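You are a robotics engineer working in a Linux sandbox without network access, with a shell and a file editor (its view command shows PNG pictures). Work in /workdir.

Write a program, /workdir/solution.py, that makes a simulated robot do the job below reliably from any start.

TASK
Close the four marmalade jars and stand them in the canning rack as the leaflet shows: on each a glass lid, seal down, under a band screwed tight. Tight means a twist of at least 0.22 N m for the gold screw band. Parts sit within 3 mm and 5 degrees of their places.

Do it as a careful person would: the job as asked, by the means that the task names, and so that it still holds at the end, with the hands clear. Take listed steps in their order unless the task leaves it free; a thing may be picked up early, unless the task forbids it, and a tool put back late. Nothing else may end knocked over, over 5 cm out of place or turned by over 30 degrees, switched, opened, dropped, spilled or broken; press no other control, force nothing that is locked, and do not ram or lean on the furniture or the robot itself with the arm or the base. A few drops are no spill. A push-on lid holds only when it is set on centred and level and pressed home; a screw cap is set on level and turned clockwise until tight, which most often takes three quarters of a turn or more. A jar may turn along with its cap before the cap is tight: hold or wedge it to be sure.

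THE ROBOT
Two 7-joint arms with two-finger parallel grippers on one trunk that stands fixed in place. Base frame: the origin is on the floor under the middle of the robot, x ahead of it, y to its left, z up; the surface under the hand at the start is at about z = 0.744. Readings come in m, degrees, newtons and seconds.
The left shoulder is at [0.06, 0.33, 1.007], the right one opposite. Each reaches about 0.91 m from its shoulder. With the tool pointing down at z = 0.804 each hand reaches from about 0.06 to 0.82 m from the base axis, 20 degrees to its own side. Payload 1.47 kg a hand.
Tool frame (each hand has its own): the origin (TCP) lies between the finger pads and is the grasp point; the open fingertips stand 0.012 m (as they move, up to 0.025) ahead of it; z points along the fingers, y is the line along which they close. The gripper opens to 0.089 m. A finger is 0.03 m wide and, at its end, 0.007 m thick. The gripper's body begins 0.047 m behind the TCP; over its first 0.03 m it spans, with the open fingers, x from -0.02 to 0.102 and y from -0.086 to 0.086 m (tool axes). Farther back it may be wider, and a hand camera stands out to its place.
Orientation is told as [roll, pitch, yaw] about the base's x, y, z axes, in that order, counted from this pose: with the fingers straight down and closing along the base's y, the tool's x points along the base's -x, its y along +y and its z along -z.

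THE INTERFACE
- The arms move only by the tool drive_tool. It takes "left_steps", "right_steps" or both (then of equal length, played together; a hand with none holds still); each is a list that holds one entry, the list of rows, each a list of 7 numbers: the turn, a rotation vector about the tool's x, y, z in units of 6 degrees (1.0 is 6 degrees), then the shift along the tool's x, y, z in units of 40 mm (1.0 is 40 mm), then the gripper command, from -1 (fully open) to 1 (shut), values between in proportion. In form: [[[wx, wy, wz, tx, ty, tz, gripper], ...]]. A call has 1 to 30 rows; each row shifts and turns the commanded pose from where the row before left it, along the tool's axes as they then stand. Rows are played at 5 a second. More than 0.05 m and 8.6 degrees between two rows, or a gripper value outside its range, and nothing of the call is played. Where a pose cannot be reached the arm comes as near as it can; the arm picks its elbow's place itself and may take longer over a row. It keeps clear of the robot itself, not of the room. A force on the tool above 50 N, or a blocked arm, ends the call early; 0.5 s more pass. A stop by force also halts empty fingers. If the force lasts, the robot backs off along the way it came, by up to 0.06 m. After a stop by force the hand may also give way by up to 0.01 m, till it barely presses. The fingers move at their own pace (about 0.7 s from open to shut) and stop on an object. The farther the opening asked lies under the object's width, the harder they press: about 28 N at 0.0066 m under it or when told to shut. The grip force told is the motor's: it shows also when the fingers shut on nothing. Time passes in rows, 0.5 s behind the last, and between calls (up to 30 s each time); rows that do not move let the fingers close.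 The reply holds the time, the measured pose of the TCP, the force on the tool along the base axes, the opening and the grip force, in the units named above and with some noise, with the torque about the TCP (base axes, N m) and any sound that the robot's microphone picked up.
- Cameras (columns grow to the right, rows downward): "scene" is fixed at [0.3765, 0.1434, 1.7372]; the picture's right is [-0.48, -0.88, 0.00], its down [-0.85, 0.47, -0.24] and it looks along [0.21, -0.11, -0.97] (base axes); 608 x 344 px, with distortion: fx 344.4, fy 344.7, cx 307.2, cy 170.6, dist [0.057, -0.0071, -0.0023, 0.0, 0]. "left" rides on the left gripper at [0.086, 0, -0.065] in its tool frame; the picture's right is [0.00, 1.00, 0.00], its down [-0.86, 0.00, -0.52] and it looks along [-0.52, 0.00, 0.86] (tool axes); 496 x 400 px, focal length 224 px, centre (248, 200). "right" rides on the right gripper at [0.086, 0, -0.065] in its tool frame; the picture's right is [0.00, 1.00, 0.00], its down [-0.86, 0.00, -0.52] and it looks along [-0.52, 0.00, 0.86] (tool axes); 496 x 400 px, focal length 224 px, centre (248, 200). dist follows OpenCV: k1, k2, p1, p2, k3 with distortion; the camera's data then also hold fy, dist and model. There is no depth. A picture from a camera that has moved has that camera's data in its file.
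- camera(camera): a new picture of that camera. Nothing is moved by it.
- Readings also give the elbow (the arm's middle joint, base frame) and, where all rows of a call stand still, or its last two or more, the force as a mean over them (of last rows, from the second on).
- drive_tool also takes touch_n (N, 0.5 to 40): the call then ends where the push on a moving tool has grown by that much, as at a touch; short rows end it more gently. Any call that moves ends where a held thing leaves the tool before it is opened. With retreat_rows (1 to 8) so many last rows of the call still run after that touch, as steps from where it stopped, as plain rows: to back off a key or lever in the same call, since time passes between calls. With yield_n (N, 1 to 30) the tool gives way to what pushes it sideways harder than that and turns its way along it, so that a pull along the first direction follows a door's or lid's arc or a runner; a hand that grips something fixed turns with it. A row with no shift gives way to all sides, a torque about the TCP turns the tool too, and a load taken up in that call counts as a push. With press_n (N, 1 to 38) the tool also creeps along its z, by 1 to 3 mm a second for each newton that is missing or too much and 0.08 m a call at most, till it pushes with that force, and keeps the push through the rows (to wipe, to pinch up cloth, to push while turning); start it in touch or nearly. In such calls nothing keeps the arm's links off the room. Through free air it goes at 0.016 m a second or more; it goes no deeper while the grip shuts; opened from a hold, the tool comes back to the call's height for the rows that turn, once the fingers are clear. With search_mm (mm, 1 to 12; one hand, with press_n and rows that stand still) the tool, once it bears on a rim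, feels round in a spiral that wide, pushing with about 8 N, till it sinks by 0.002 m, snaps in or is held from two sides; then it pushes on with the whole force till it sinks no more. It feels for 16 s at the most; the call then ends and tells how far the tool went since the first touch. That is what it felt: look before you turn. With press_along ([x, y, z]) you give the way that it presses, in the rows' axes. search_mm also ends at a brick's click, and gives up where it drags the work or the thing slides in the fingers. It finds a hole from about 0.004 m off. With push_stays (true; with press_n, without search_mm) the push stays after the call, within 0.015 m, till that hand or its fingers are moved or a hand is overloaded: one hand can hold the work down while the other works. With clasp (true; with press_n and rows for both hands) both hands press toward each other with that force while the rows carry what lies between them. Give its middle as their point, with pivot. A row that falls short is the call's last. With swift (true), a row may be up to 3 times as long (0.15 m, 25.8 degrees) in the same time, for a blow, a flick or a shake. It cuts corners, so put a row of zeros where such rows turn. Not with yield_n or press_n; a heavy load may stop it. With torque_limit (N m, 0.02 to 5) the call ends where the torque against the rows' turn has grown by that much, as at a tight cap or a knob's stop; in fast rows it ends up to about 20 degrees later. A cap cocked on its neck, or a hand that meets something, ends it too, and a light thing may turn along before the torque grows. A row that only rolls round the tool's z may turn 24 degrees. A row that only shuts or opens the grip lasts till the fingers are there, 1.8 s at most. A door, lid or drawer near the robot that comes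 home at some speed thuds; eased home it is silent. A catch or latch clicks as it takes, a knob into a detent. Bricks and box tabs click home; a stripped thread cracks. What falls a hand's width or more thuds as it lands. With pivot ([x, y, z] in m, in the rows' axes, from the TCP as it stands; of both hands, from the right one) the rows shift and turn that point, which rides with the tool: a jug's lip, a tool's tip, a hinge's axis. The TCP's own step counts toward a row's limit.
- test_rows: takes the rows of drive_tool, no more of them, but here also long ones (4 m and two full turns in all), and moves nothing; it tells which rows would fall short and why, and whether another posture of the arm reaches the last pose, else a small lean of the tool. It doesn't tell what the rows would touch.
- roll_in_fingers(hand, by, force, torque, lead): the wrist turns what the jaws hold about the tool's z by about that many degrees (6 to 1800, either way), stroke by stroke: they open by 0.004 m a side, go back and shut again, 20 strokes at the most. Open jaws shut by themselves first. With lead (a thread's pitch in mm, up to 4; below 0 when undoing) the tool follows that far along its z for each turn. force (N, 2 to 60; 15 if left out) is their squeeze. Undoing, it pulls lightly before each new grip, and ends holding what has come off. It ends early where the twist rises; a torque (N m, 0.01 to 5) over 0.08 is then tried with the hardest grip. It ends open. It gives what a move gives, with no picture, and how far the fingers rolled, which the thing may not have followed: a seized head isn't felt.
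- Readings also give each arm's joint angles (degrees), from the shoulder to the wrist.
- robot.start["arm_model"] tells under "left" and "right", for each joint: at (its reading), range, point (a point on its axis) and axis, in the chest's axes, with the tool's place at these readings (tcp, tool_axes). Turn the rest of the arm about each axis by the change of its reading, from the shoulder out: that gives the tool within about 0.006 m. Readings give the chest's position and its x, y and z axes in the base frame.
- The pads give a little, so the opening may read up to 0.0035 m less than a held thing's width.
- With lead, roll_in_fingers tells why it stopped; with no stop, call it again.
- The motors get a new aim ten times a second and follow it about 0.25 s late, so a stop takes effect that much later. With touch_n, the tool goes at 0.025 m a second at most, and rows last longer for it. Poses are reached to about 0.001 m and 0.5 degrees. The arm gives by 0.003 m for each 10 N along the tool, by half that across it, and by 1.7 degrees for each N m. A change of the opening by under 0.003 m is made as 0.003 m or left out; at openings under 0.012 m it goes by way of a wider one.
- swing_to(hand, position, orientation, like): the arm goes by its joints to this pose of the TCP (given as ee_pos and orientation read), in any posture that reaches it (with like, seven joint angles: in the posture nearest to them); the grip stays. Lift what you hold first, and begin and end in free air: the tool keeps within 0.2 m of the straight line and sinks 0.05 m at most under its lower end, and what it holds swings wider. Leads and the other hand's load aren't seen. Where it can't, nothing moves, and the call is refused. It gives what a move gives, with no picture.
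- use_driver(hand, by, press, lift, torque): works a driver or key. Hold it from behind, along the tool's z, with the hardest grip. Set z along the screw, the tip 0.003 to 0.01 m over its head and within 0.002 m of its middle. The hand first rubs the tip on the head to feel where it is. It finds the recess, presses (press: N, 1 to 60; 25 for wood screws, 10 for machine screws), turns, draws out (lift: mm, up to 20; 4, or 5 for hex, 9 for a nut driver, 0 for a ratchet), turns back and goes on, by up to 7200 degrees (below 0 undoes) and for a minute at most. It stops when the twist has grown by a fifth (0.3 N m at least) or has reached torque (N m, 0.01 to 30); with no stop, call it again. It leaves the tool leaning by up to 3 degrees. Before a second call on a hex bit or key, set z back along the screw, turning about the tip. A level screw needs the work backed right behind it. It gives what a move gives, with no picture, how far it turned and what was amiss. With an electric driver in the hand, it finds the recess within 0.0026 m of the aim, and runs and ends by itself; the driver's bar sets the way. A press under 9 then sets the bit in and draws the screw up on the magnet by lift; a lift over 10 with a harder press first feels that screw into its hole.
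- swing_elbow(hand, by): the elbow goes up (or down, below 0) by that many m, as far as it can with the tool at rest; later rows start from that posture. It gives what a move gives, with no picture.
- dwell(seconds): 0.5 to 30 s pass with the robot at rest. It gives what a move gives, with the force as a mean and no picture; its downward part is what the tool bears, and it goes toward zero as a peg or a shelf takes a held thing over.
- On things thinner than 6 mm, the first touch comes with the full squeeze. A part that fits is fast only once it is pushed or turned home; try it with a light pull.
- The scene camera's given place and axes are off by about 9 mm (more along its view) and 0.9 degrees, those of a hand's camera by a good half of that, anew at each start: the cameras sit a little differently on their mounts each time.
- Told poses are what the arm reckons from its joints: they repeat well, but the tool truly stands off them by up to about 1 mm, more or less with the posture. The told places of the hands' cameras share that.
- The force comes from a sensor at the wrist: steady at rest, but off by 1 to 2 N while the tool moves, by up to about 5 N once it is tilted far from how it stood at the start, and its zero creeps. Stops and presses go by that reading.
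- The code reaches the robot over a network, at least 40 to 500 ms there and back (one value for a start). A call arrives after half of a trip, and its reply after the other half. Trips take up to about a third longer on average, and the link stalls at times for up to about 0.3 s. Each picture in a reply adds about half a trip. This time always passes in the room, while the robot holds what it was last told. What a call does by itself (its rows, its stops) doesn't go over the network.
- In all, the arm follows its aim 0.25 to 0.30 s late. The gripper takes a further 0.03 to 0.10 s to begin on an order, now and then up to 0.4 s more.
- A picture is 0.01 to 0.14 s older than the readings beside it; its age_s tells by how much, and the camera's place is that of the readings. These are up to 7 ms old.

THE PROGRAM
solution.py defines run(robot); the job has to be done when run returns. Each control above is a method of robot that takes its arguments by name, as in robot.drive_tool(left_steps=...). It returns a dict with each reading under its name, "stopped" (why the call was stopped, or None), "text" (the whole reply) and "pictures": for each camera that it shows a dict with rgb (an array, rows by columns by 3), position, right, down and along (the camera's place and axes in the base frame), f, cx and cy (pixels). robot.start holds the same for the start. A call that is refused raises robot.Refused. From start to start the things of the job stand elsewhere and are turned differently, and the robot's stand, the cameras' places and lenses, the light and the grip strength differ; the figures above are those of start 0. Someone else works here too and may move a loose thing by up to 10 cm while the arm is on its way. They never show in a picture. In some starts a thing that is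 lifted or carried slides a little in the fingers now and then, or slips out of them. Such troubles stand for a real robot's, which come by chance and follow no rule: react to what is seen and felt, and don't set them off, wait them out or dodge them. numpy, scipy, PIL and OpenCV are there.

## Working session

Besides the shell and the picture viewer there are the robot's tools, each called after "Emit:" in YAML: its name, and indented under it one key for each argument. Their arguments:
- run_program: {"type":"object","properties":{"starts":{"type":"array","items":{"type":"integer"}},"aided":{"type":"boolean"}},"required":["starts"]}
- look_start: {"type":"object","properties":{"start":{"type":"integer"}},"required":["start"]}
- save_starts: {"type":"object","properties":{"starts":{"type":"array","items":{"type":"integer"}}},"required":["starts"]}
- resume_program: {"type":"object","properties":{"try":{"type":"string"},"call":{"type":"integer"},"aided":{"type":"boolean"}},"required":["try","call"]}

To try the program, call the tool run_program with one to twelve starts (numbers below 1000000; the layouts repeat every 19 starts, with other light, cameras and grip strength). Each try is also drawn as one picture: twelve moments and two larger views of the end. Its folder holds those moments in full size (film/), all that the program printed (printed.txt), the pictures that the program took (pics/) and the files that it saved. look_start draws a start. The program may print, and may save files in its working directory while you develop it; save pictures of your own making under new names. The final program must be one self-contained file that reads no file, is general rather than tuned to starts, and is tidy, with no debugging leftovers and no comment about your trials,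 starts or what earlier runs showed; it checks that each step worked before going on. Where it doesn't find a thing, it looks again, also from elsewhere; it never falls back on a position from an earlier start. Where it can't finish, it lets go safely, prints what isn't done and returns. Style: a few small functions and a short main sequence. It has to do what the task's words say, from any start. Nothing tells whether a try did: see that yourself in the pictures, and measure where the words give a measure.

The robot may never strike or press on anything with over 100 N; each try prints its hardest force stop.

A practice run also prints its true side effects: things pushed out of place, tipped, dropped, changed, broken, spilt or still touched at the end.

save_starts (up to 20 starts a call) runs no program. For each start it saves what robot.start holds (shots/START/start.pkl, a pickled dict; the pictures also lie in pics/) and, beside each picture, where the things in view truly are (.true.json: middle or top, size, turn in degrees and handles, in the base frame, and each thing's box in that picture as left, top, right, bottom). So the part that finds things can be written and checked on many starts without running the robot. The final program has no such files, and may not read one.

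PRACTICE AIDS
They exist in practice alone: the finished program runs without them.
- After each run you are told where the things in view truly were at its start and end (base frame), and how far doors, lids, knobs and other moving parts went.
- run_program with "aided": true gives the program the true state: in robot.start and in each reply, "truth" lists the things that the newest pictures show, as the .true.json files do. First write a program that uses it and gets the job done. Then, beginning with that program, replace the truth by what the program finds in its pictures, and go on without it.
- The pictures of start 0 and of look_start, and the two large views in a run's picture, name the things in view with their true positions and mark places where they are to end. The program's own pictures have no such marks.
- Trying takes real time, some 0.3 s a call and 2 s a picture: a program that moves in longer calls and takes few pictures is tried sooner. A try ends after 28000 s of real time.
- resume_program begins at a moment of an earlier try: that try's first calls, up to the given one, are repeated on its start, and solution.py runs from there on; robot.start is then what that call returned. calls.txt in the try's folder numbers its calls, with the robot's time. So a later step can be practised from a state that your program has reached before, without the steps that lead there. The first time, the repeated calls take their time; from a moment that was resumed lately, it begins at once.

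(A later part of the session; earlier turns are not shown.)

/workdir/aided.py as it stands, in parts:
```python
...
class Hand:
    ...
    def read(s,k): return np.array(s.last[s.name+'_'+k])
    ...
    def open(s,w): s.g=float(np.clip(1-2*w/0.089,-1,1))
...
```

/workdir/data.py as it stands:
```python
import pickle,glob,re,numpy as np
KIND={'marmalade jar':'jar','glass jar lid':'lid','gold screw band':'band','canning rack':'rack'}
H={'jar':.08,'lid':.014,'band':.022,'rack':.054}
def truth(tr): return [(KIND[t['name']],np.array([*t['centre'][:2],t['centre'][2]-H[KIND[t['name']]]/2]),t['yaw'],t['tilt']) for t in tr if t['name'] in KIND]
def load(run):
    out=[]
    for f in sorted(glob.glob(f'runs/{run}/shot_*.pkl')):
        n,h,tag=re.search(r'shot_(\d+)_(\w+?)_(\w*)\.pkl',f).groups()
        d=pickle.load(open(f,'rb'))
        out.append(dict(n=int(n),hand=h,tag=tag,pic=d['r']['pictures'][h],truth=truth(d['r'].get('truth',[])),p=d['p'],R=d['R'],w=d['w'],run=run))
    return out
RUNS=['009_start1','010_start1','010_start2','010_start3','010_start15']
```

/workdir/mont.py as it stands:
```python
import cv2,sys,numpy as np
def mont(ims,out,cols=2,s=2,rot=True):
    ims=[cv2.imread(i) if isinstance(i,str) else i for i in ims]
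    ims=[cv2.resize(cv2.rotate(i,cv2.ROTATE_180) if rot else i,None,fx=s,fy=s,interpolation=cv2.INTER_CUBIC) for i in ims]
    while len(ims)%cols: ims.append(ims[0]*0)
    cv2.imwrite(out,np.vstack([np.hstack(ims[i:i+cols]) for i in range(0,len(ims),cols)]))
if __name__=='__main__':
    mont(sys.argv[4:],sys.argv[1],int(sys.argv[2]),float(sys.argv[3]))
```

View /workdir/v/a.png

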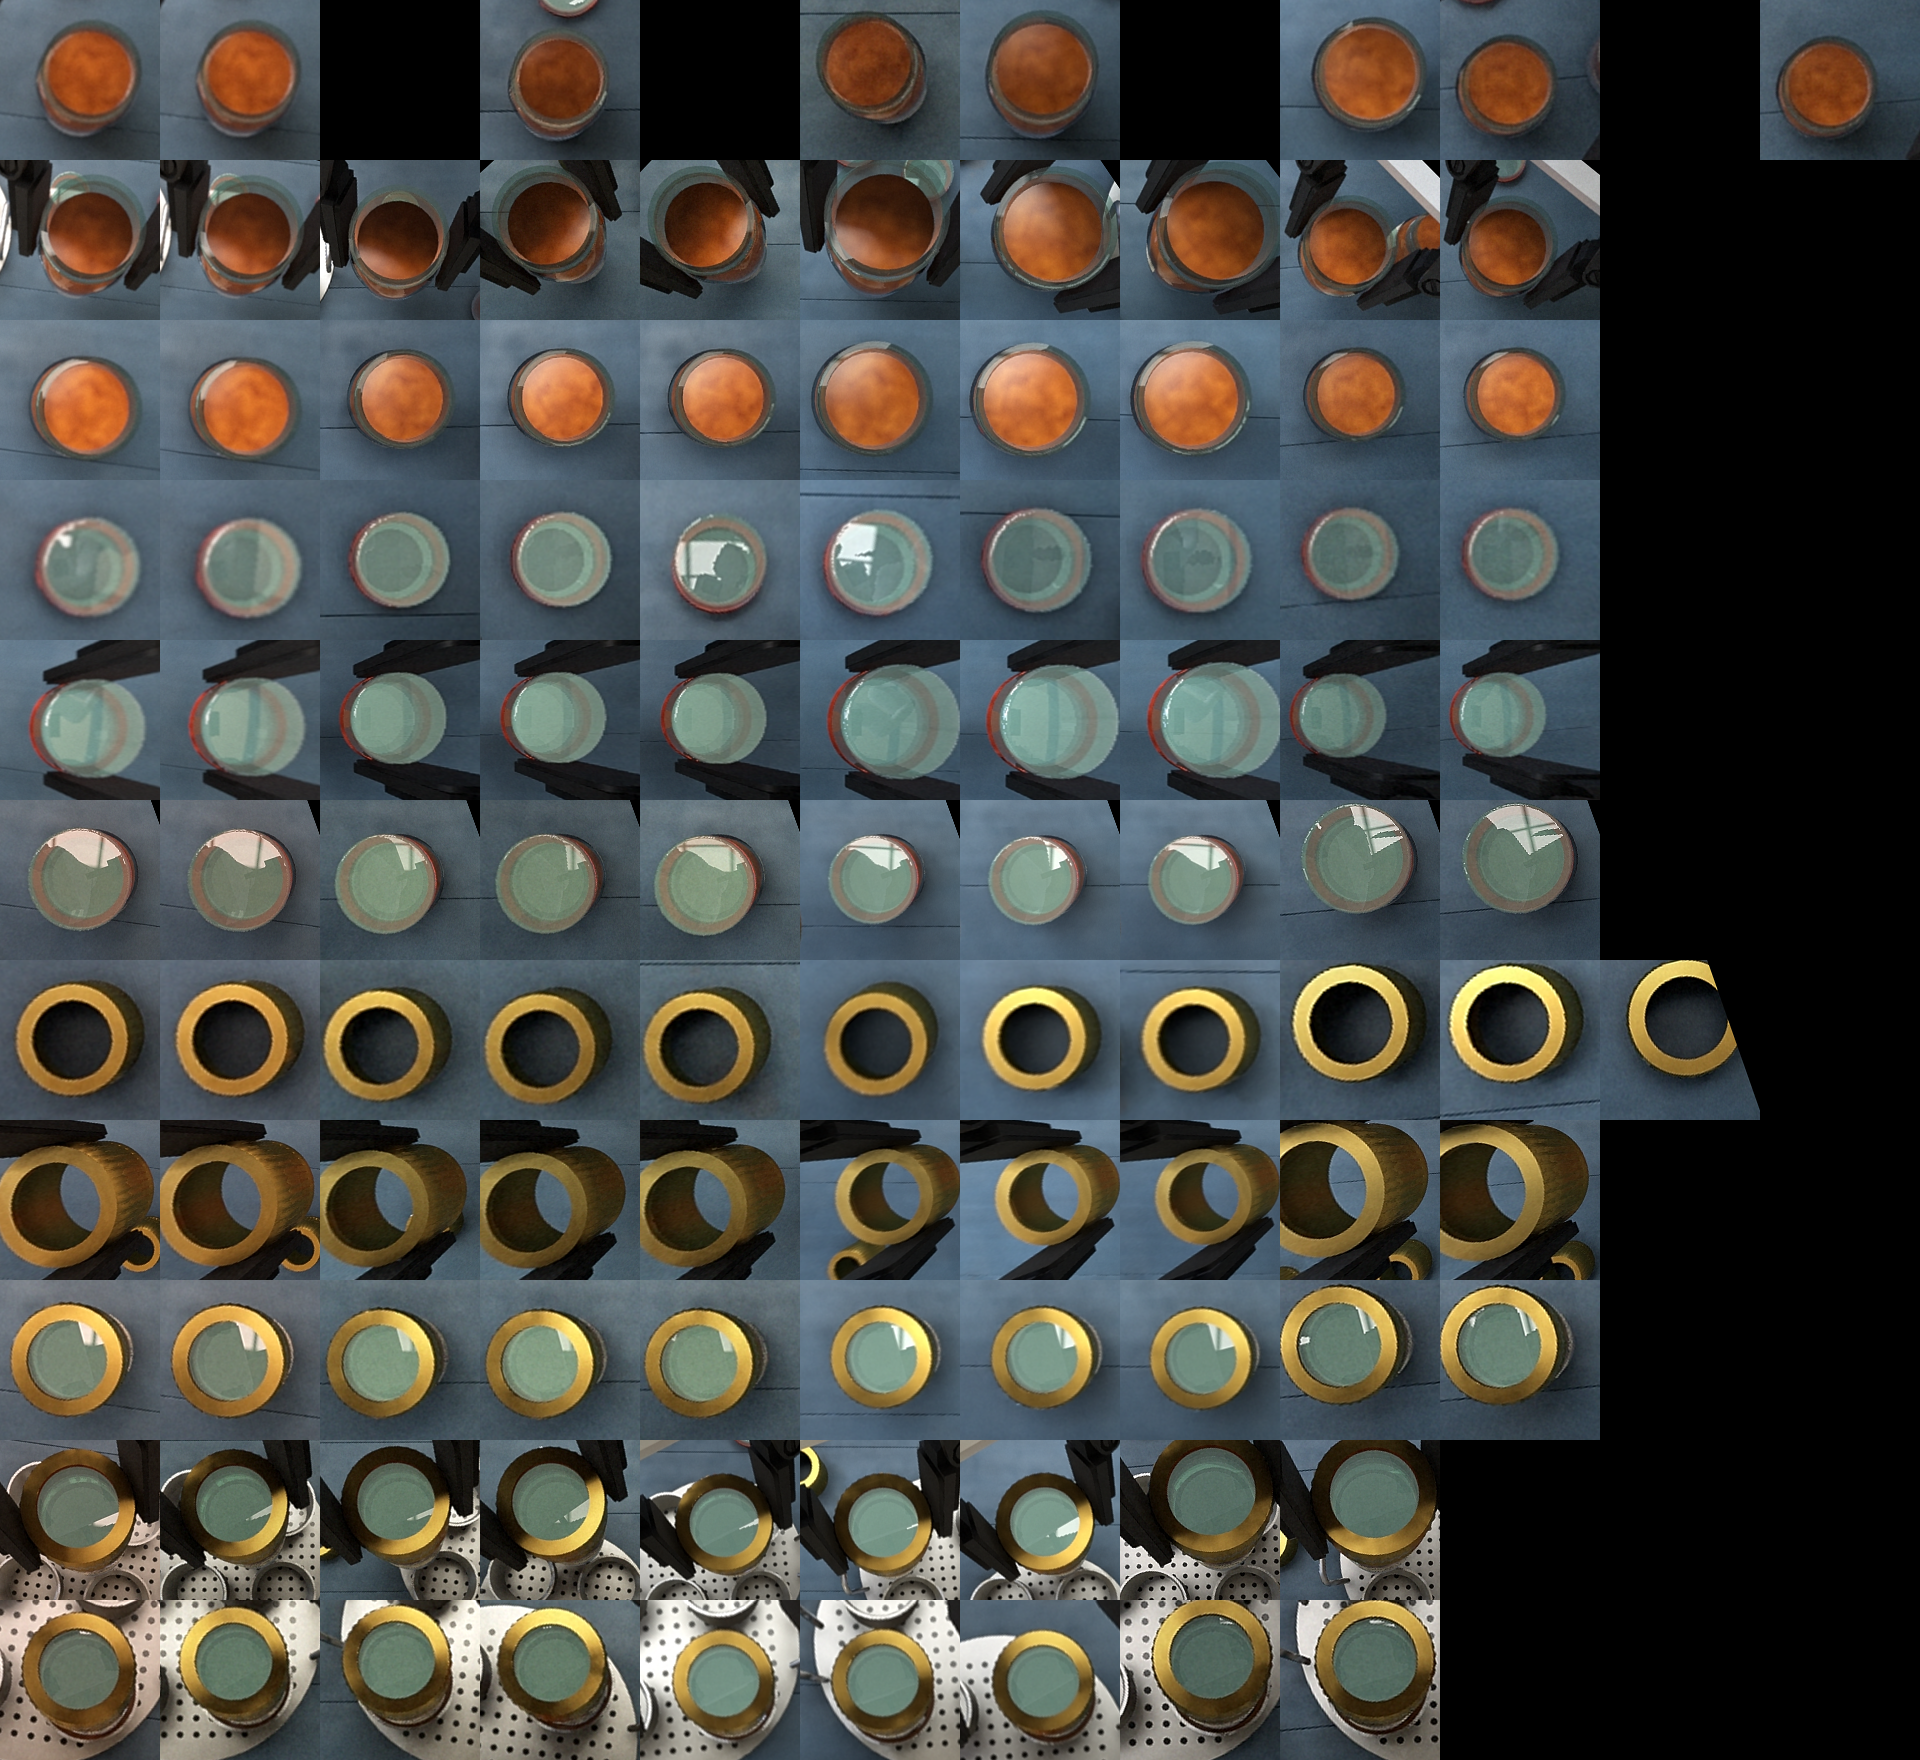

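```bash
cd /workdir && cat > vis0.py <<'E'
import cv2,numpy as np
from scipy.spatial.transform import Rotation as Rot
from scipy.optimize import least_squares
UP=np.array([0.,0,1])
A=np.linspace(0,2*np.pi,60,endpoint=False); SPOKES=np.c_[np.cos(A),np.sin(A),0*A]
class View:
    def __init__(s,pic,cal=np.zeros(10)):
        s.pic=pic; rgb=pic['rgb'].astype('f4')
        blue=(rgb[...,2]>1.1*rgb[...,0])&(rgb[...,2]>50)
        s.colour=rgb/np.median(rgb[blue],axis=0); s.set(cal)
    def set(s,c):
        ax=np.array([s.pic[k] for k in('right','down','along')]).T
        s.eye=s.pic['position']+ax@c[:3]; s.axes=ax@Rot.from_rotvec(c[3:6]).as_matrix(); s.f=s.pic['f']*(1+c[6]); s.k=c[7]
        s.c=np.array([s.pic['cx']-.5,s.pic['cy']-.5])+c[8:10]*224
    def project(s,P):
        q=(P-s.eye)@s.axes; n=q[...,:2]/np.maximum(q[...,2:],1e-3)
        return n*(1+s.k*(n**2).sum(-1,keepdims=True))*s.f+s.c
    def sample(s,P):
        return cv2.remap(s.colour,s.project(P).astype('f4'),None,cv2.INTER_LINEAR,borderValue=[np.nan]*3)
EDGES={'band':[(.019,.022,.022,(-1,0,.5)),(.027,.022,.022,(1,0,-.5))],
       'lid':[(.024,.004,.013,(1,0,-1))],'jar':[(.020,.073,.073,(.6,0,-1))],'closed':[(.019,.022,.022,(-.3,0,1))]}
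def fit(v,kind,p,span=.012,grow=.15):
    p=p.copy(); sc=0
    for it in range(3):
        t=np.arange(-span-grow*.03-.002,span+grow*.03+.002,.00025); E=[];J=[]
        for r,lo,hi,w in EDGES[kind]:
            rim=p+r*(1+sc)*SPOKES
            rim[:,2]+=np.where(((v.eye-rim)*SPOKES).sum(1)>0,lo,hi)
            c=v.sample(rim[:,None]+t[:,None]*SPOKES[:,None])
            c=cv2.GaussianBlur(c,(9,1),2); f=c@np.array(w,'f4')
            E.append(np.nan_to_num(f[:,:-6]-f[:,6:]).clip(0)); J.append(np.c_[SPOKES[:,:2],np.full(60,r)])
        E=np.vstack(E);J=np.vstack(J);t=t[3:-3]; k=np.arange(len(E))
        g=np.stack(np.meshgrid(*[np.linspace(-a,a,n) for a,n in((span,25),(span,25),(grow,7))]),-1).reshape(-1,3)
        S=E/(E+.15)
        x=g[S[k,np.rint((g@J.T-t[0])/.00025).astype(int).clip(0,len(t)-1)].mean(1).argmax()]
        for _ in range(5):
            d=t-(J@x)[:,None]; w=E**2*np.exp(-(d/.001)**2/2)+1e-9
            off=(w*d).sum(1)/w.sum(1); st=E[k,np.abs(d).argmin(1)]
            ww=st/(st+.1)/(1+(off/.0003)**2)
            x=x+np.linalg.lstsq(J*ww[:,None],off*ww,rcond=None)[0]
        p[:2]+=x[:2]; sc+=x[2]; span,grow=.002,.04
    return p,sc,np.mean((st>.06)&(np.abs(off)<.0004))
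E
cat > t2.py <<'E'
from data import *
from vis0 import *
np.set_printoptions(precision=2,suppress=True,linewidth=200)
TOP={'band':.022,'lid':.009,'jar':.073}
CAL={}
for r in RUNS:
    S=load(r)
    for h in('left','right'):
        obs=[]
        for s in S:
            if s['hand']!=h or s['tag'] not in('cal','picklid','pickband','pickjar','jarW'): continue
            v=View(s['pic']); T=S[0]['truth'][0][1][2]
            for k,p,_,_ in s['truth']:
                if k not in('band','lid') or p[2]>T+.004: continue
                q,sc,ok=fit(v,k,p,.02)
                if ok>.8 and abs(sc)<.12: obs.append((v,k,p+UP*TOP[k],v.project(q+UP*TOP[k])))
        for n in(6,7,8,10):
            def res(x):
                c=np.r_[x,np.zeros(10-n)]; o=[]
                for v,k,P,uv in obs: v.set(c); o.append(v.project(P)-uv)
                return np.ravel(o)
            z=least_squares(res,np.zeros(n),loss='soft_l1',f_scale=.5,x_scale=.01)
            print(r,h,len(obs),n,'med',np.median(np.abs(z.fun)).round(2),'max',np.abs(z.fun).max().round(1),z.x[:3]*1e3,np.degrees(z.x[3:6]),z.x[6:]*100)
            if n==7: CAL[r,h]=np.r_[z.x,0,0,0]
pickle.dump(CAL,open('cal.pkl','wb'))
E
time python3 t2.py
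```

```text
009_start1 left 20 6 med 0.42 max 1.4 [ 4.38 -3.09  2.28] [ 0.31 -0.21  0.09] []
009_start1 left 20 7 med 0.46 max 1.4 [ 4.31 -3.22 -0.25] [ 0.26 -0.19  0.1 ] [1.16]
009_start1 left 20 8 med 0.32 max 1.5 [ 3.45 -2.3  -1.1 ] [0.44 0.01 0.12] [0.79 1.5 ]
009_start1 left 20 10 med 0.32 max 1.4 [ 3.01 -1.52 -3.59] [ 0.06 -0.15  0.12] [ 1.81  1.1  -0.51  1.01]
009_start1 right 21 6 med 0.26 max 2.2 [ 1.49 -3.31  9.52] [ 0.25 -0.   -0.66] []
009_start1 right 21 7 med 0.26 max 2.2 [ 1.49 -3.37  9.33] [ 0.23  0.   -0.66] [0.09]
009_start1 right 21 8 med 0.25 max 2.1 [ 1.38 -3.25  9.12] [ 0.25  0.03 -0.65] [0.07 0.19]
009_start1 right 21 10 med 0.21 max 1.8 [ 1.68 -2.4   6.13] [-0.29  0.25 -0.69] [1.19 0.44 0.56 1.37]
010_start1 left 22 6 med 0.39 max 1.4 [ 4.9  -3.4   2.47] [ 0.27 -0.3   0.07] []
010_start1 left 22 7 med 0.42 max 1.4 [ 4.75 -3.68 -0.77] [ 0.19 -0.27  0.08] [1.46]
010_start1 left 22 8 med 0.38 max 1.6 [ 4.05 -2.99 -1.34] [ 0.32 -0.1   0.1 ] [1.1  1.29]
010_start1 left 22 10 med 0.36 max 1.5 [ 3.48 -2.34 -3.5 ] [ 0.01 -0.29  0.11] [ 2.    0.87 -0.62  0.84]
010_start1 right 22 6 med 0.29 max 2.0 [ 1.48 -3.38  9.43] [ 0.22  0.01 -0.68] []
010_start1 right 22 7 med 0.27 max 2.0 [ 1.41 -3.69  8.38] [ 0.14  0.03 -0.68] [0.54]
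010_start1 right 22 8 med 0.26 max 1.9 [ 1.06 -3.5   7.8 ] [ 0.17  0.11 -0.65] [0.57 0.41]
010_start1 right 22 10 med 0.28 max 1.9 [ 1.63 -3.02  6.64] [-0.12  0.38 -0.7 ] [0.97 0.71 0.77 0.74]
010_start2 left 33 6 med 0.46 max 2.6 [ 0.23 -0.33 -2.02] [ 0.07 -0.2   0.13] []
010_start2 left 33 7 med 0.48 max 2.7 [ 0.36 -1.3  -5.82] [-0.16 -0.23  0.12] [1.62]
010_start2 left 33 8 med 0.49 max 2.6 [ 0.32 -1.3  -5.9 ] [-0.16 -0.22  0.13] [1.6 0.1]
010_start2 left 33 10 med 0.47 max 2.7 [ 1.53 -1.8  -5.33] [-0.07  0.05  0.07] [ 1.44  0.23  1.05 -0.38]
010_start2 right 33 6 med 0.38 max 1.3 [-0.   -7.56  2.31] [ 0.67  0.35 -0.18] []
010_start2 right 33 7 med 0.35 max 1.4 [ 0.03 -7.72  1.67] [ 0.62  0.34 -0.18] [0.3]
010_start2 right 33 8 med 0.32 max 1.7 [ 0.25 -7.78  0.6 ] [ 0.6   0.29 -0.19] [0.33 0.73]
010_start2 right 33 10 med 0.3 max 1.7 [-0.41 -7.92  0.69] [ 0.59  0.24 -0.16] [ 0.25  0.78 -0.41 -0.04]
010_start3 left 26 6 med 0.4 max 1.5 [-0.7   0.3  15.72] [ 0.53  0.34 -0.46] []
010_start3 left 26 7 med 0.37 max 1.5 [-0.61  0.51 16.76] [ 0.59  0.32 -0.46] [-0.49]
010_start3 left 26 8 med 0.38 max 1.5 [-0.38  0.57 16.83] [ 0.6   0.27 -0.47] [-0.37 -0.23]
010_start3 left 26 10 med 0.36 max 1.5 [-0.64  0.49 17.1 ] [ 0.6   0.24 -0.46] [-0.48 -0.23 -0.18 -0.04]
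010_start3 right 31 6 med 0.25 max 1.7 [ 1.6  -1.4  -7.73] [ 0.07 -0.16  0.49] []
010_start3 right 31 7 med 0.26 max 1.6 [ 1.58 -1.52 -8.32] [ 0.04 -0.16  0.49] [0.24]
010_start3 right 31 8 med 0.24 max 1.6 [ 1.58 -1.22 -7.95] [ 0.11 -0.16  0.49] [-0.06  0.22]
010_start3 right 31 10 med 0.23 max 1.5 [ 1.59 -1.15 -8.81] [-0.02 -0.16  0.49] [0.29 0.18 0.01 0.26]
010_start15 left 30 6 med 0.29 max 1.3 [-3.47  4.98 -5.91] [0.07 0.13 0.06] []
010_start15 left 30 7 med 0.29 max 1.3 [-3.41  4.66 -7.34] [-0.01  0.12  0.06] [0.58]
010_start15 left 30 8 med 0.31 max 1.2 [-3.27  5.01 -6.76] [0.07 0.09 0.04] [0.1  0.36]
010_start15 left 30 10 med 0.25 max 1.2 [-3.76  5.43 -9.23] [-0.21  0.09  0.06] [ 1.    0.3  -0.2   0.68]
010_start15 right 30 6 med 0.24 max 1.2 [10.04 -3.7  16.11] [ 0.08 -0.24  0.44] []
010_start15 right 30 7 med 0.24 max 1.2 [10.03 -3.74 15.84] [ 0.07 -0.24  0.44] [0.15]
010_start15 right 30 8 med 0.22 max 1.2 [ 9.97 -3.7  15.74] [ 0.08 -0.22  0.45] [0.09 0.28]
010_start15 right 30 10 med 0.23 max 1.2 [ 9.99 -3.74 15.82] [ 0.1  -0.21  0.44] [ 0.05  0.29  0.04 -0.05]
real	0m10.217s
user	0m18.639s
sys	0m0.555s
```

```bash
cd /workdir && cat > t3.py <<'E'
from data import *
from vis0 import *
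import vis0
from mont import mont
CAL=pickle.load(open('cal.pkl','rb'))
ims=[]
for r,n,kind in (('010_start2',19,'lid'),('010_start2',21,'lidj'),('010_start3',19,'lid'),('010_start2',25,'band'),('010_start2',23,'band'),('010_start2',17,'jar')):
    s=load(r)[n-1]; v=View(s['pic'],CAL[r,s['hand']])
    c=[t for t in s['truth'] if t[0]==kind[:3] or t[0]==kind]
    t=max(c,key=lambda t:t[1][2]) if kind=='lidj' else min(c,key=lambda t:np.linalg.norm(t[1]-s['p']+[-.1,0,0]*np.array(kind=='jar')))
    uv=v.project(t[1]+UP*(.05 if kind=='jar' else .0)); 
    M=np.array([[-4,0,320+4*uv[0]],[0,-4,320+4*uv[1]]])
    ims.append(cv2.warpAffine(s['pic']['rgb'][...,::-1],M,(640,640),flags=cv2.INTER_CUBIC))
mont(ims,'v/a.png',3,1,False)
E
python3 t3.py
```

```text
(no output)
```

View /workdir/v/a.png

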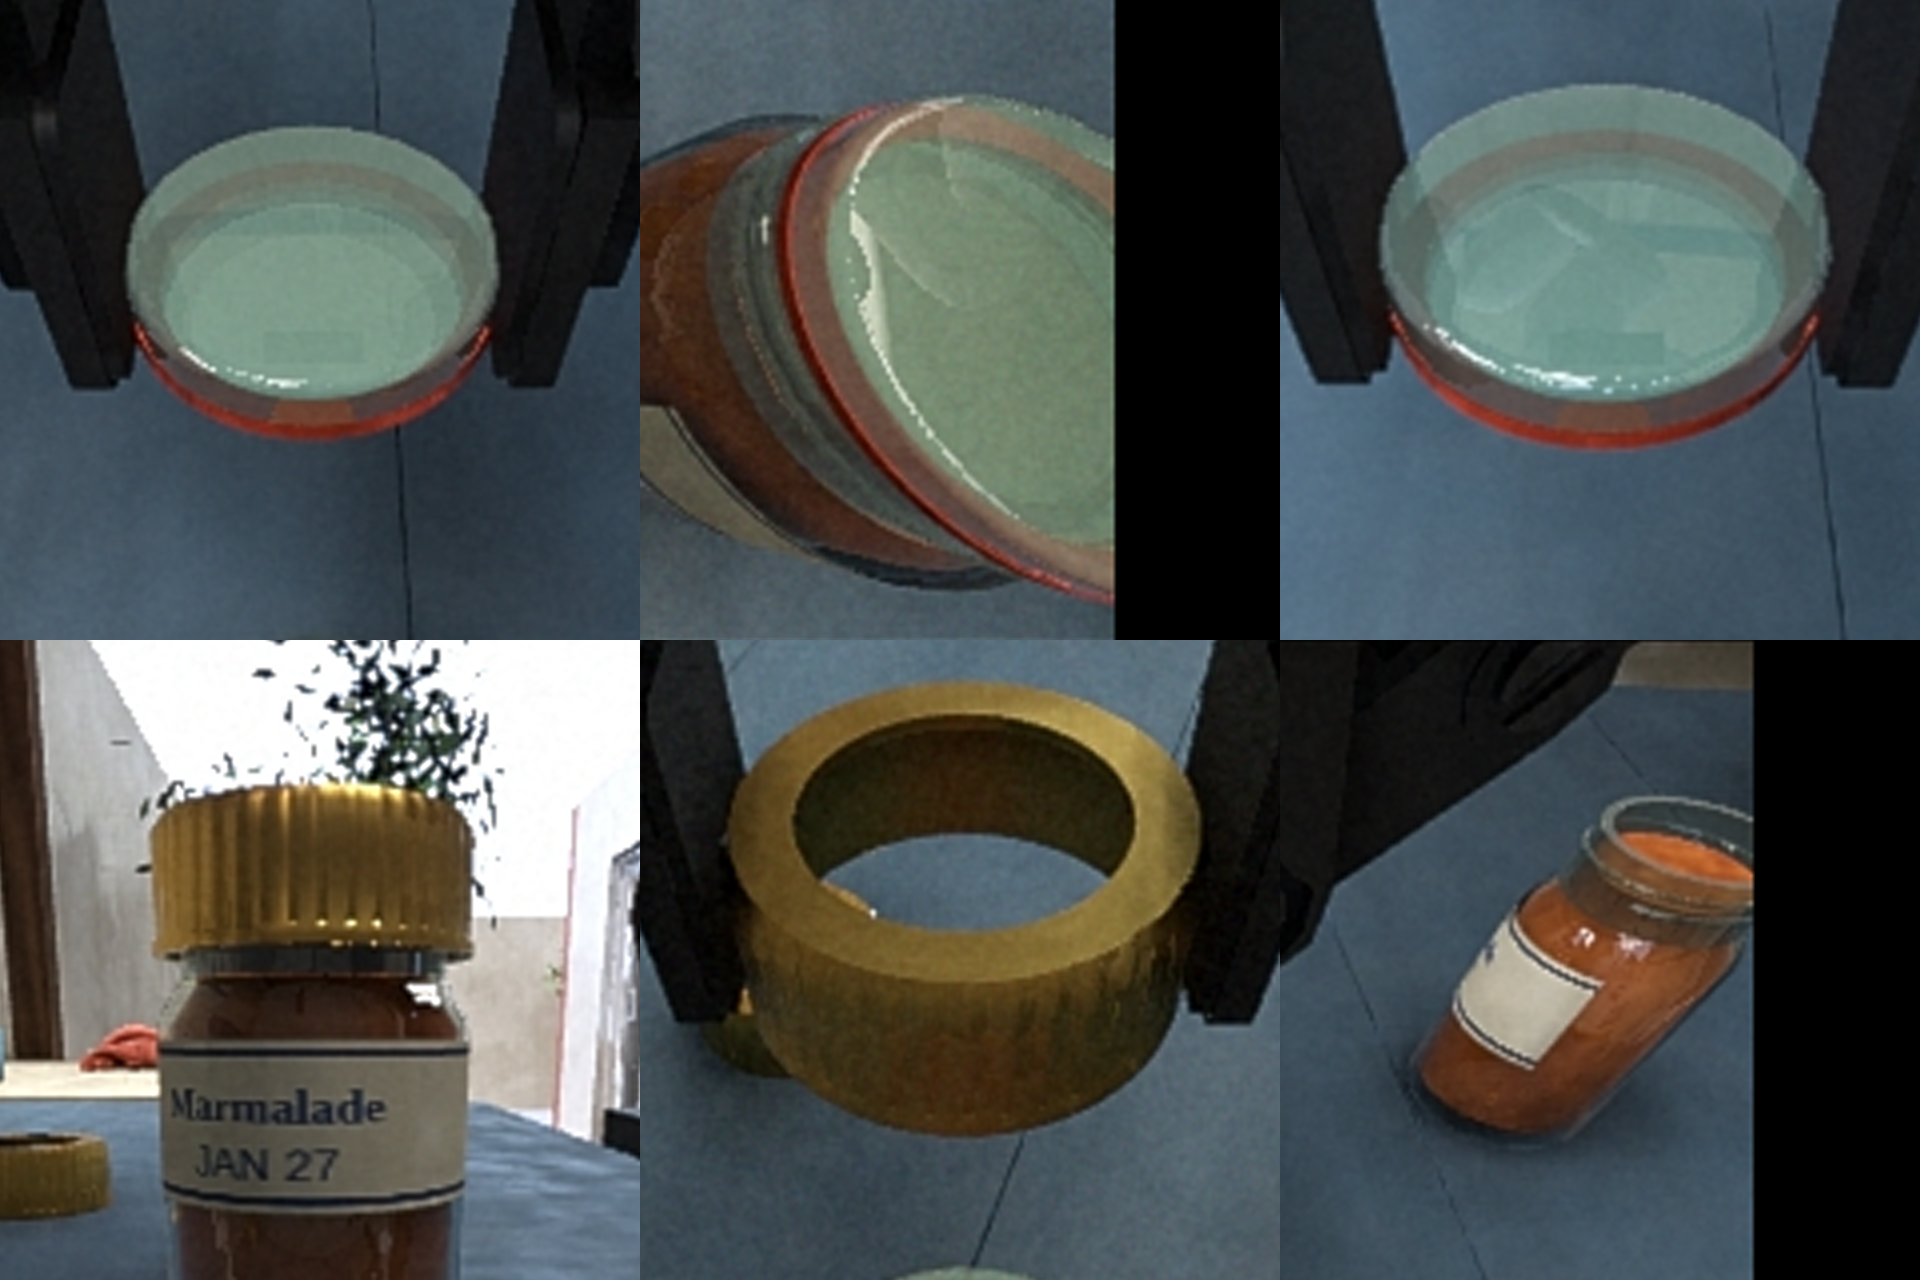

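```bash
cd /workdir && cat > t4.py <<'E'
from data import *
from vis0 import *
import vis0,collections
np.set_printoptions(precision=2,suppress=True,linewidth=200)
CAL=pickle.load(open('cal.pkl','rb'))
vis0.EDGES['in']=vis0.EDGES['band'][:1];vis0.EDGES['out']=vis0.EDGES['band'][1:]
D=collections.defaultdict(list)
for r in RUNS:
    S=load(r); T=S[0]['truth'][0][1][2]
    for s in S:
        if s['tag']=='side': continue
        v=View(s['pic'],CAL[r,s['hand']])
        for k,p,_,_ in s['truth']:
            if k=='rack': continue
            on=[t[0] for t in s['truth'] if np.linalg.norm((t[1]-p)[:2])<.005]
            if len(on)==3:
                if k!='band': continue
                ks=['closed']
            elif len(on)==2 and k=='jar': continue
            else: ks=['in','out','band'] if k=='band' else [k]
            for kk in ks:
                d=p+UP*vis0.EDGES[kk][0][2]-v.eye; uv=v.project(v.eye+d)
                if not(30<uv[0]<466 and 30<uv[1]<370): continue
                q,sc,ok=fit(v,kk,p,.004,.08)
                tn=d[:2]/-d[2]
                if np.hypot(*tn)<1.4: D[kk,'held' if np.linalg.norm(p+UP*H[k]-s['p'])<.035 else 'table' if p[2]<T+.004 else 'onjar'].append([*(q-p)[:2]*1e3,*tn,sc,ok])
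for k,a in sorted(D.items()):
    a=np.array(a); n=len(a); oks=np.percentile(a[:,5],[0,10,30,50]); a=a[a[:,5]>.6]
    e=a[:,:2].ravel(); t=a[:,2:4].ravel(); sl=e@t/(t@t)
    print(k,n,len(a),'ok',oks,'dz',sl.round(2),'rms',e.std().round(2),(e-sl*t).std().round(2),'max',np.abs(e-sl*t).max().round(1),'r',(vis0.EDGES[k[0]][0][0]*(1+np.median(a[:,4]))*1e3).round(2),'sd%',(a[:,4].std()*100).round(2))
E
python3 t4.py
```

```text
('band', 'held') 7 7 ok [0.76 0.83 0.9  0.97] dz -0.3 rms 0.52 0.41 max 1.0 r 18.62 sd% 0.61
('band', 'table') 192 162 ok [0.05 0.51 0.93 1.  ] dz 0.17 rms 0.47 0.46 max 1.9 r 18.53 sd% 0.43
('closed', 'held') 28 28 ok [0.88 0.98 0.98 1.  ] dz -1.49 rms 0.54 0.44 max 1.2 r 18.58 sd% 0.6
('closed', 'onjar') 34 33 ok [0.5  0.97 0.98 1.  ] dz -1.18 rms 0.67 0.52 max 1.3 r 18.47 sd% 0.54
('in', 'held') 7 7 ok [0.93 0.97 1.   1.  ] dz -0.28 rms 0.51 0.42 max 0.9 r 18.82 sd% 0.65
('in', 'table') 192 168 ok [0.03 0.55 1.   1.  ] dz 0.18 rms 0.49 0.48 max 2.0 r 18.54 sd% 1.48
('jar', 'held') 20 20 ok [0.62 0.7  0.73 0.75] dz 1.21 rms 0.6 0.52 max 1.1 r 20.14 sd% 1.69
('jar', 'table') 65 56 ok [0.32 0.58 0.82 0.88] dz 1.63 rms 0.9 0.71 max 2.0 r 20.51 sd% 3.91
('lid', 'held') 20 20 ok [0.72 0.75 0.78 0.8 ] dz 1.03 rms 0.99 0.66 max 1.4 r 24.38 sd% 1.11
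('lid', 'onjar') 20 18 ok [0.6  0.69 0.76 0.79] dz -5.08 rms 1.02 0.47 max 1.2 r 23.55 sd% 0.94
('lid', 'table') 316 243 ok [0.   0.43 0.68 0.83] dz -0.05 rms 0.88 0.88 max 3.2 r 23.63 sd% 2.05
('out', 'held') 7 7 ok [0.77 0.8  0.86 0.93] dz -0.18 rms 0.46 0.41 max 1.1 r 26.22 sd% 0.5
('out', 'table') 192 164 ok [0.07 0.52 0.99 1.  ] dz 0.21 rms 0.49 0.47 max 1.9 r 26.33 sd% 0.77
```

```bash
cd /workdir && python3 - <<'E'
import re
s=open('vis0.py').read()
a=s.index("EDGES={"); b=s.index("def fit")
s=s[:a]+'''EDGES={'band':[(.0186,.022,.022,(-1,0,.5)),(.0263,.022,.022,(1,0,-.5))],
       'lid':[(.024,.004,.013,(.25,.75,-1))],'jar':[(.0202,.074,.074,(.6,0,-1))],'closed':[(.0185,.022,.0205,(-.3,0,1))]}
'''+s[b:]
open('vis0.py','w').write(s)
s=open('t2.py').read().replace('(6,7,8,10)','(6,)').replace('if n==7: CAL[r,h]=np.r_[z.x,0,0,0]','CAL[r,h]=np.r_[z.x,0,0,0,0]')
open('t2.py','w').write(s)
E
python3 t2.py; python3 t4.py
```

```text
009_start1 left 25 6 med 0.3 max 1.1 [ 3.62 -4.41  2.6 ] [0.08 0.01 0.1 ] []
009_start1 right 31 6 med 0.28 max 1.4 [ 0.94 -3.33  9.35] [ 0.22  0.13 -0.65] []
010_start1 left 29 6 med 0.33 max 1.2 [ 4.16 -3.87  3.04] [ 0.23 -0.1   0.09] []
010_start1 right 29 6 med 0.21 max 1.3 [ 1.34 -3.39  9.44] [ 0.23  0.06 -0.68] []
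010_start2 left 35 6 med 0.5 max 2.6 [ 0.07 -0.89 -1.7 ] [-0.   -0.17  0.15] []
010_start2 right 41 6 med 0.38 max 1.2 [-0.12 -7.58  2.39] [ 0.67  0.38 -0.16] []
010_start3 left 33 6 med 0.33 max 1.4 [-1.24  0.11 16.05] [ 0.54  0.43 -0.45] []
010_start3 right 30 6 med 0.19 max 1.0 [ 1.6  -1.34 -7.63] [ 0.12 -0.16  0.45] []
010_start15 left 40 6 med 0.15 max 1.0 [-3.22  4.34 -5.79] [-0.02  0.08  0.07] []
010_start15 right 31 6 med 0.22 max 0.9 [ 9.89 -3.92 16.28] [ 0.04 -0.2   0.47] []
('band', 'held') 6 6 ok [0.91 0.93 0.96 0.98] dz -0.47 rms 0.61 0.41 max 0.9 r 18.56 sd% 0.58
('band', 'table') 192 161 ok [0.06 0.5  0.92 1.  ] dz 0.05 rms 0.48 0.47 max 2.2 r 18.58 sd% 0.4
('closed', 'held') 28 28 ok [0.9  0.98 0.98 1.  ] dz -0.66 rms 0.47 0.43 max 1.2 r 18.84 sd% 0.51
('closed', 'onjar') 34 33 ok [0.58 0.98 1.   1.  ] dz -0.49 rms 0.54 0.51 max 1.2 r 18.81 sd% 0.5
('in', 'held') 6 6 ok [0.93 0.97 1.   1.  ] dz -0.49 rms 0.61 0.41 max 0.9 r 18.7 sd% 0.64
('in', 'table') 192 168 ok [0.05 0.57 1.   1.  ] dz 0.07 rms 0.49 0.48 max 2.3 r 18.51 sd% 1.46
('jar', 'held') 20 20 ok [0.73 0.73 0.78 0.82] dz 1.29 rms 1.2 1.18 max 2.3 r 19.89 sd% 6.11
('jar', 'table') 63 55 ok [0.33 0.53 0.82 0.9 ] dz 0.35 rms 0.66 0.64 max 1.8 r 20.27 sd% 3.53
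('lid', 'held') 20 20 ok [0.77 0.81 0.84 0.88] dz 0.3 rms 0.79 0.76 max 1.6 r 23.87 sd% 0.78
('lid', 'onjar') 20 18 ok [0.5  0.63 0.78 0.82] dz -1.27 rms 0.49 0.44 max 1.2 r 23.46 sd% 0.48
('lid', 'table') 313 265 ok [0.   0.42 0.9  0.95] dz 0.27 rms 0.59 0.59 max 2.7 r 23.55 sd% 0.9
('out', 'held') 6 6 ok [0.78 0.83 0.91 0.95] dz -0.39 rms 0.56 0.39 max 1.0 r 26.07 sd% 0.54
('out', 'table') 192 165 ok [0.05 0.52 0.99 1.  ] dz 0.09 rms 0.48 0.48 max 2.2 r 26.32 sd% 0.79
```

```bash
cd /workdir && grep -h -n "SLID\|SLIPPED\|LOST\|MOVED\|EMPTY\|BUMP" runs/009*/log.txt runs/010*/log.txt | cut -c1-200; grep "^LOOK\|SEAT\|DOWN" runs/009*/log.txt | tail -22 | cut -c1-250; cat > t5.py <<'E'
import vis0,sys
src=open('t4.py').read().replace("for kk in ks:","for kk in [k for k in ks if k=='jar']:")
for w in((1,-.5,-.5),(1,-1,0),(1,0,-.5),(1,0,-1),(1,0,0)):
    vis0.EDGES['jar']=[(.0202,.074,.074,w)]; print(w); exec(src)
E
python3 t5.py
```

```text
139:LOST
163:MOVED [0.378 0.006 0.733] [ 0.719 -0.259  0.733]
163:MOVED [0.411 0.002 0.738] [0.775 0.22  0.738]
220:EMPTY
227:MOVED [ 0.603 -0.285  0.738] [ 0.581 -0.195  0.738]
301:MOVED [0.411 0.002 0.738] [ 0.82  -0.226  0.738]
163:MOVED [0.359 0.003 0.733] [ 0.786 -0.173  0.733]
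288:MOVED [0.36  0.    0.733] [ 0.753 -0.31   0.733]
413:MOVED [0.355 0.002 0.733] [0.759 0.308 0.733]
163:MOVED [0.314 0.002 0.732] [ 0.699 -0.222  0.732]
287:MOVED [0.353 0.    0.732] [0.779 0.241 0.732]
411:MOVED [0.354 0.002 0.732] [ 0.712 -0.338  0.732]
LOOK 9 cal ('band', [0.501, -0.097, 0.744], -102.0, 0)
LOOK 10 cal ('band', [0.501, -0.097, 0.744], -102.0, 0)
LOOK 11 cal
LOOK 12 cal ('band', [0.611, -0.228, 0.744], -107.0, 0)
LOOK 13 pickjar (' jar', [0.77, 0.107, 0.773], -125.0, 0)
LOOK 14 liftjar (' jar', [0.77, 0.107, 0.843], -125.0, 0)
LOOK 15 heldjar (' jar', [0.378, 0.0, 0.844], -153.0, 0)
LOOK 16 jarW (' jar', [0.379, 0.0, 0.773], -153.0, 0)
LOOK 17 picklid (' lid', [0.516, -0.003, 0.74], -103.0, 0)
LOOK 18 liftlid (' lid', [0.515, -0.002, 0.845], -103.0, 0)
LOOK 19 heldlid (' lid', [0.378, 0.061, 0.844], -112.0, 0) (' jar', [0.379, 0.0, 0.773], -153.0, 0)
SEAT lid [0.0012 0.0004 0.0776]
LOOK 20 lidon (' lid', [0.379, -0.001, 0.815], -112.0, 0) (' jar', [0.379, 0.0, 0.773], -153.0, 0)
LOOK 21 pickband ('band', [0.476, -0.181, 0.744], -85.0, 0)
LOOK 22 liftband ('band', [0.476, -0.181, 0.85], -85.0, 0)
LOOK 23 heldband (' lid', [0.379, -0.001, 0.815], -112.0, 0) (' jar', [0.379, 0.0, 0.773], -153.0, 0) ('band', [0.399, -0.056, 0.85], -85.0, 0)
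SEAT band [-0.0004 -0.0003  0.0695]
DOWN [0.0008 0.0026 0.0606]
LOOK 24 closed (' lid', [0.38, 0.003, 0.815], -162.0, 0) (' jar', [0.38, 0.004, 0.773], 157.0, 0) ('band', [0.38, 0.004, 0.813], 133.0, 0)
LOOK 25 side (' lid', [0.38, 0.003, 0.815], -162.0, 0) (' jar', [0.38, 0.004, 0.773], 157.0, 0) ('band', [0.38, 0.004, 0.813], 133.0, 0)
LOOK 26 tight (' lid', [0.378, 0.003, 0.815], -163.0, 0) (' jar', [0.379, 0.003, 0.773], 156.0, 0) ('band', [0.379, 0.003, 0.813], 131.0, 0)
LOOK 27 liftclosed (' lid', [0.378, 0.003, 0.815], -164.0, 0) (' jar', [0.378, 0.004, 0.773], 155.0, 0) ('band', [0.378, 0.004, 0.813], 130.0, 0)
(1, -0.5, -0.5)
('jar', 'held') 20 20 ok [0.7  0.78 0.81 0.93] dz 3.61 rms 1.42 1.1 max 2.5 r 22.04 sd% 6.16
('jar', 'table') 63 52 ok [0.33 0.52 0.79 0.87] dz 0.79 rms 0.72 0.69 max 2.0 r 20.38 sd% 3.71
(1, -1, 0)
('jar', 'held') 20 20 ok [0.7  0.75 0.81 0.96] dz 3.75 rms 1.46 1.12 max 2.4 r 22.08 sd% 5.98
('jar', 'table') 63 52 ok [0.35 0.52 0.78 0.85] dz 0.69 rms 0.72 0.7 max 1.9 r 20.47 sd% 3.57
(1, 0, -0.5)
('jar', 'held') 20 20 ok [0.63 0.66 0.74 0.81] dz 3.76 rms 1.51 1.17 max 2.8 r 22.15 sd% 6.72
('jar', 'table') 63 53 ok [0.32 0.57 0.73 0.82] dz 0.9 rms 0.8 0.76 max 2.8 r 20.37 sd% 4.09
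(1, 0, -1)
('jar', 'held') 20 20 ok [0.7  0.78 0.8  0.93] dz 3.66 rms 1.43 1.1 max 2.6 r 22.06 sd% 6.31
('jar', 'table') 63 53 ok [0.37 0.55 0.8  0.85] dz 0.72 rms 0.7 0.67 max 2.0 r 20.32 sd% 3.83
(1, 0, 0)
('jar', 'held') 20 15 ok [0.42 0.47 0.65 0.68] dz 6.29 rms 1.79 0.63 max 1.2 r 22.44 sd% 3.07
('jar', 'table') 63 49 ok [0.37 0.58 0.65 0.8 ] dz 0.8 rms 0.86 0.82 max 2.7 r 20.34 sd% 4.64
```

```bash
cd /workdir && cat > t6.py <<'E'
from data import *
from vis0 import *
import vis0
from mont import mont
CAL=pickle.load(open('cal.pkl','rb'))
vis0.EDGES['jar']=[(.0202,.074,.074,(1,-.5,-1))]
ims=[]
for r in RUNS[1:]:
    S=load(r); T=S[0]['truth'][0][1][2]
    for s in S:
        if s['tag'] not in('cal','pickjar','heldlid'): continue
        v=View(s['pic'],CAL[r,s['hand']])
        for k,p,_,_ in s['truth']:
            if k!='jar' or len([t[0] for t in s['truth'] if np.linalg.norm((t[1]-p)[:2])<.005])>1: continue
            d=p+UP*.074-v.eye; uv=v.project(v.eye+d)
            if not(30<uv[0]<466 and 30<uv[1]<370) or np.hypot(*d[:2])>-d[2]: continue
            q,sc,ok=fit(v,k,p,.01,.06)
            g=np.arange(-.036,.036,.0004); X,Y=np.meshgrid(g,g)
            im=cv2.remap(s['pic']['rgb'],v.project(q+np.dstack([X,Y,0*X+.074])).astype('f4'),None,cv2.INTER_CUBIC)[...,::-1].copy()
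            for u in SPOKES[::2]: cv2.circle(im,tuple(np.rint(90+u[:2]*.0202*(1+sc)/.0004).astype(int)),0,(0,255,0))
            cv2.putText(im,'%s %.1f %.1f %.0f%% %.2f'%(s['tag'][:5],*(q-p)[:2]*1e3,sc*100,ok),(2,12),0,.4,(255,255,255))
            ims.append(im)
mont(ims,'v/a.png',9,1.1,False)
E
python3 t6.py
```

```text
(no output)
```

View /workdir/v/a.png

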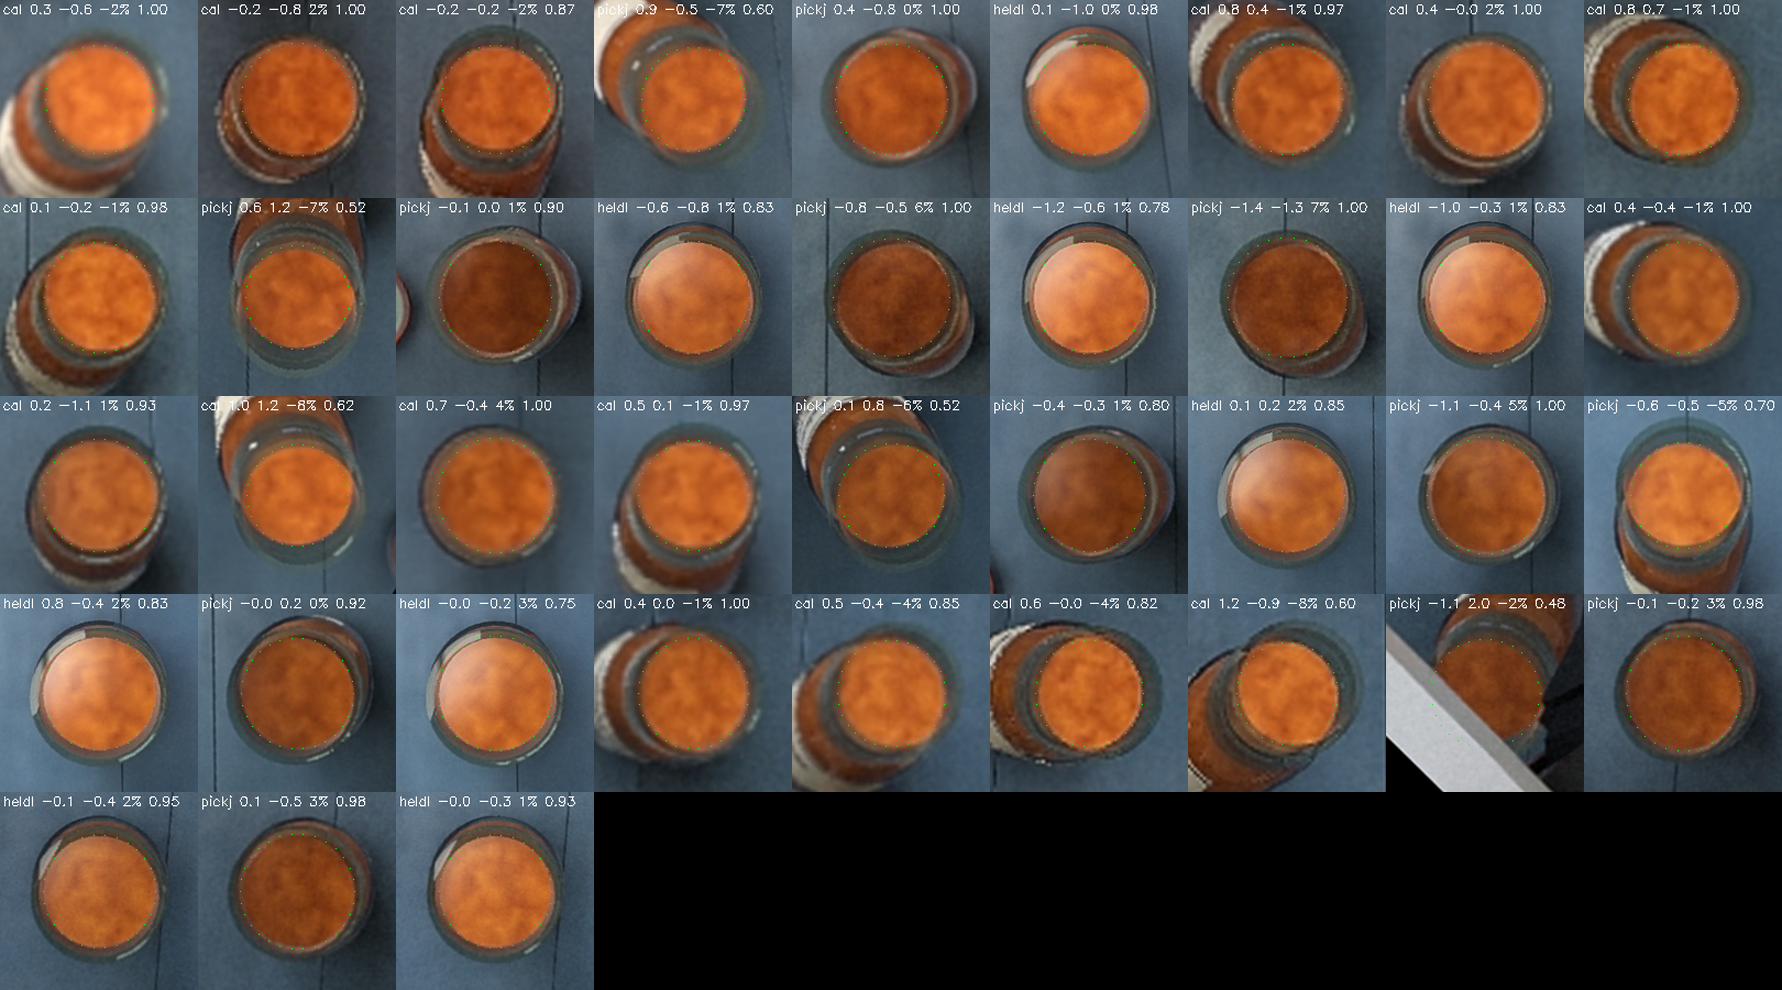

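```bash
cd /workdir && cat > t7.py <<'E'
from data import *
from vis0 import *
from mont import mont
CAL=pickle.load(open('cal.pkl','rb'))
ims=[]
for r in RUNS[1:]:
    S=load(r); T=S[0]['truth'][0][1][2]
    for s in S:
        if not(s['tag']=='overrack' or s['n'] in(11,)): continue
        v=View(s['pic'],CAL[r,s['hand']])
        k,p,yaw,_=[t for t in s['truth'] if t[0]=='rack'][0]
        g=np.arange(-.14,.14,.001); P=p+np.dstack([*np.meshgrid(g,g),np.full((len(g),)*2,.004)])
        im=cv2.remap(s['pic']['rgb'],v.project(P).astype('f4'),None,cv2.INTER_CUBIC)[...,::-1].copy()
        c=np.nan_to_num(v.sample(P)); L=cv2.GaussianBlur(c[...,0],(0,0),.7)
        cl=cv2.morphologyEx(L,cv2.MORPH_CLOSE,np.ones((7,7))); d=1-L/(cl+.05)
        ring=np.zeros((9,9),'u1'); cv2.circle(ring,(4,4),4,1); lo=cv2.erode(L,ring)
        m=(L<.7*lo)&(lo>.5); Q=(P-p)[m]; im[m]=(0,0,255)
        best=max((abs(a:=np.exp(2j*np.pi/pt*Q@[np.cos(y),np.sin(y),0]).mean())+abs(b:=np.exp(2j*np.pi/pt*Q@[-np.sin(y),np.cos(y),0]).mean()),pt,np.degrees(y),np.angle(a)/2/np.pi,np.angle(b)/2/np.pi) for pt in np.arange(.012,.0133,.00005) for y in np.radians(np.arange(-15,15,.25)))
        print(r,s['n'],len(Q),yaw+90,np.round(best,4))
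        ims.append(im)
mont(ims[:12],'v/a.png',4,1.6,False)
E
python3 t7.py
```

```text
010_start1 11 674 -9.0 [ 1.8621  0.0126 -8.75    0.4511 -0.4947]
010_start1 28 332 -9.0 [ 1.8787  0.0126 -8.75    0.4935  0.4908]
010_start2 11 737 1.0 [ 1.8724  0.0127  0.5     0.4651 -0.4921]
010_start2 28 320 1.0 [ 1.8767  0.0127  0.5     0.4724 -0.4991]
010_start2 46 411 -7.0 [ 1.8754  0.0127 -7.25    0.4399 -0.42  ]
010_start2 64 486 -7.0 [ 1.8741  0.0127 -7.25    0.4343 -0.4451]
010_start3 11 626 5.0 [ 1.8876  0.0127  5.     -0.4725 -0.4255]
010_start3 28 352 5.0 [ 1.8654  0.0127  5.     -0.4785 -0.4263]
010_start3 46 390 5.0 [ 1.8893  0.0127  5.     -0.4398 -0.4595]
010_start3 64 502 5.0 [ 1.8839  0.0127  5.     -0.4541 -0.4252]
010_start15 11 771 2.0 [ 1.8657  0.0127  1.75    0.4764 -0.4445]
010_start15 28 403 2.0 [ 1.8524  0.0127  1.75    0.4766 -0.4581]
010_start15 48 415 2.0 [ 1.866   0.0127  1.75   -0.4985 -0.4804]
```

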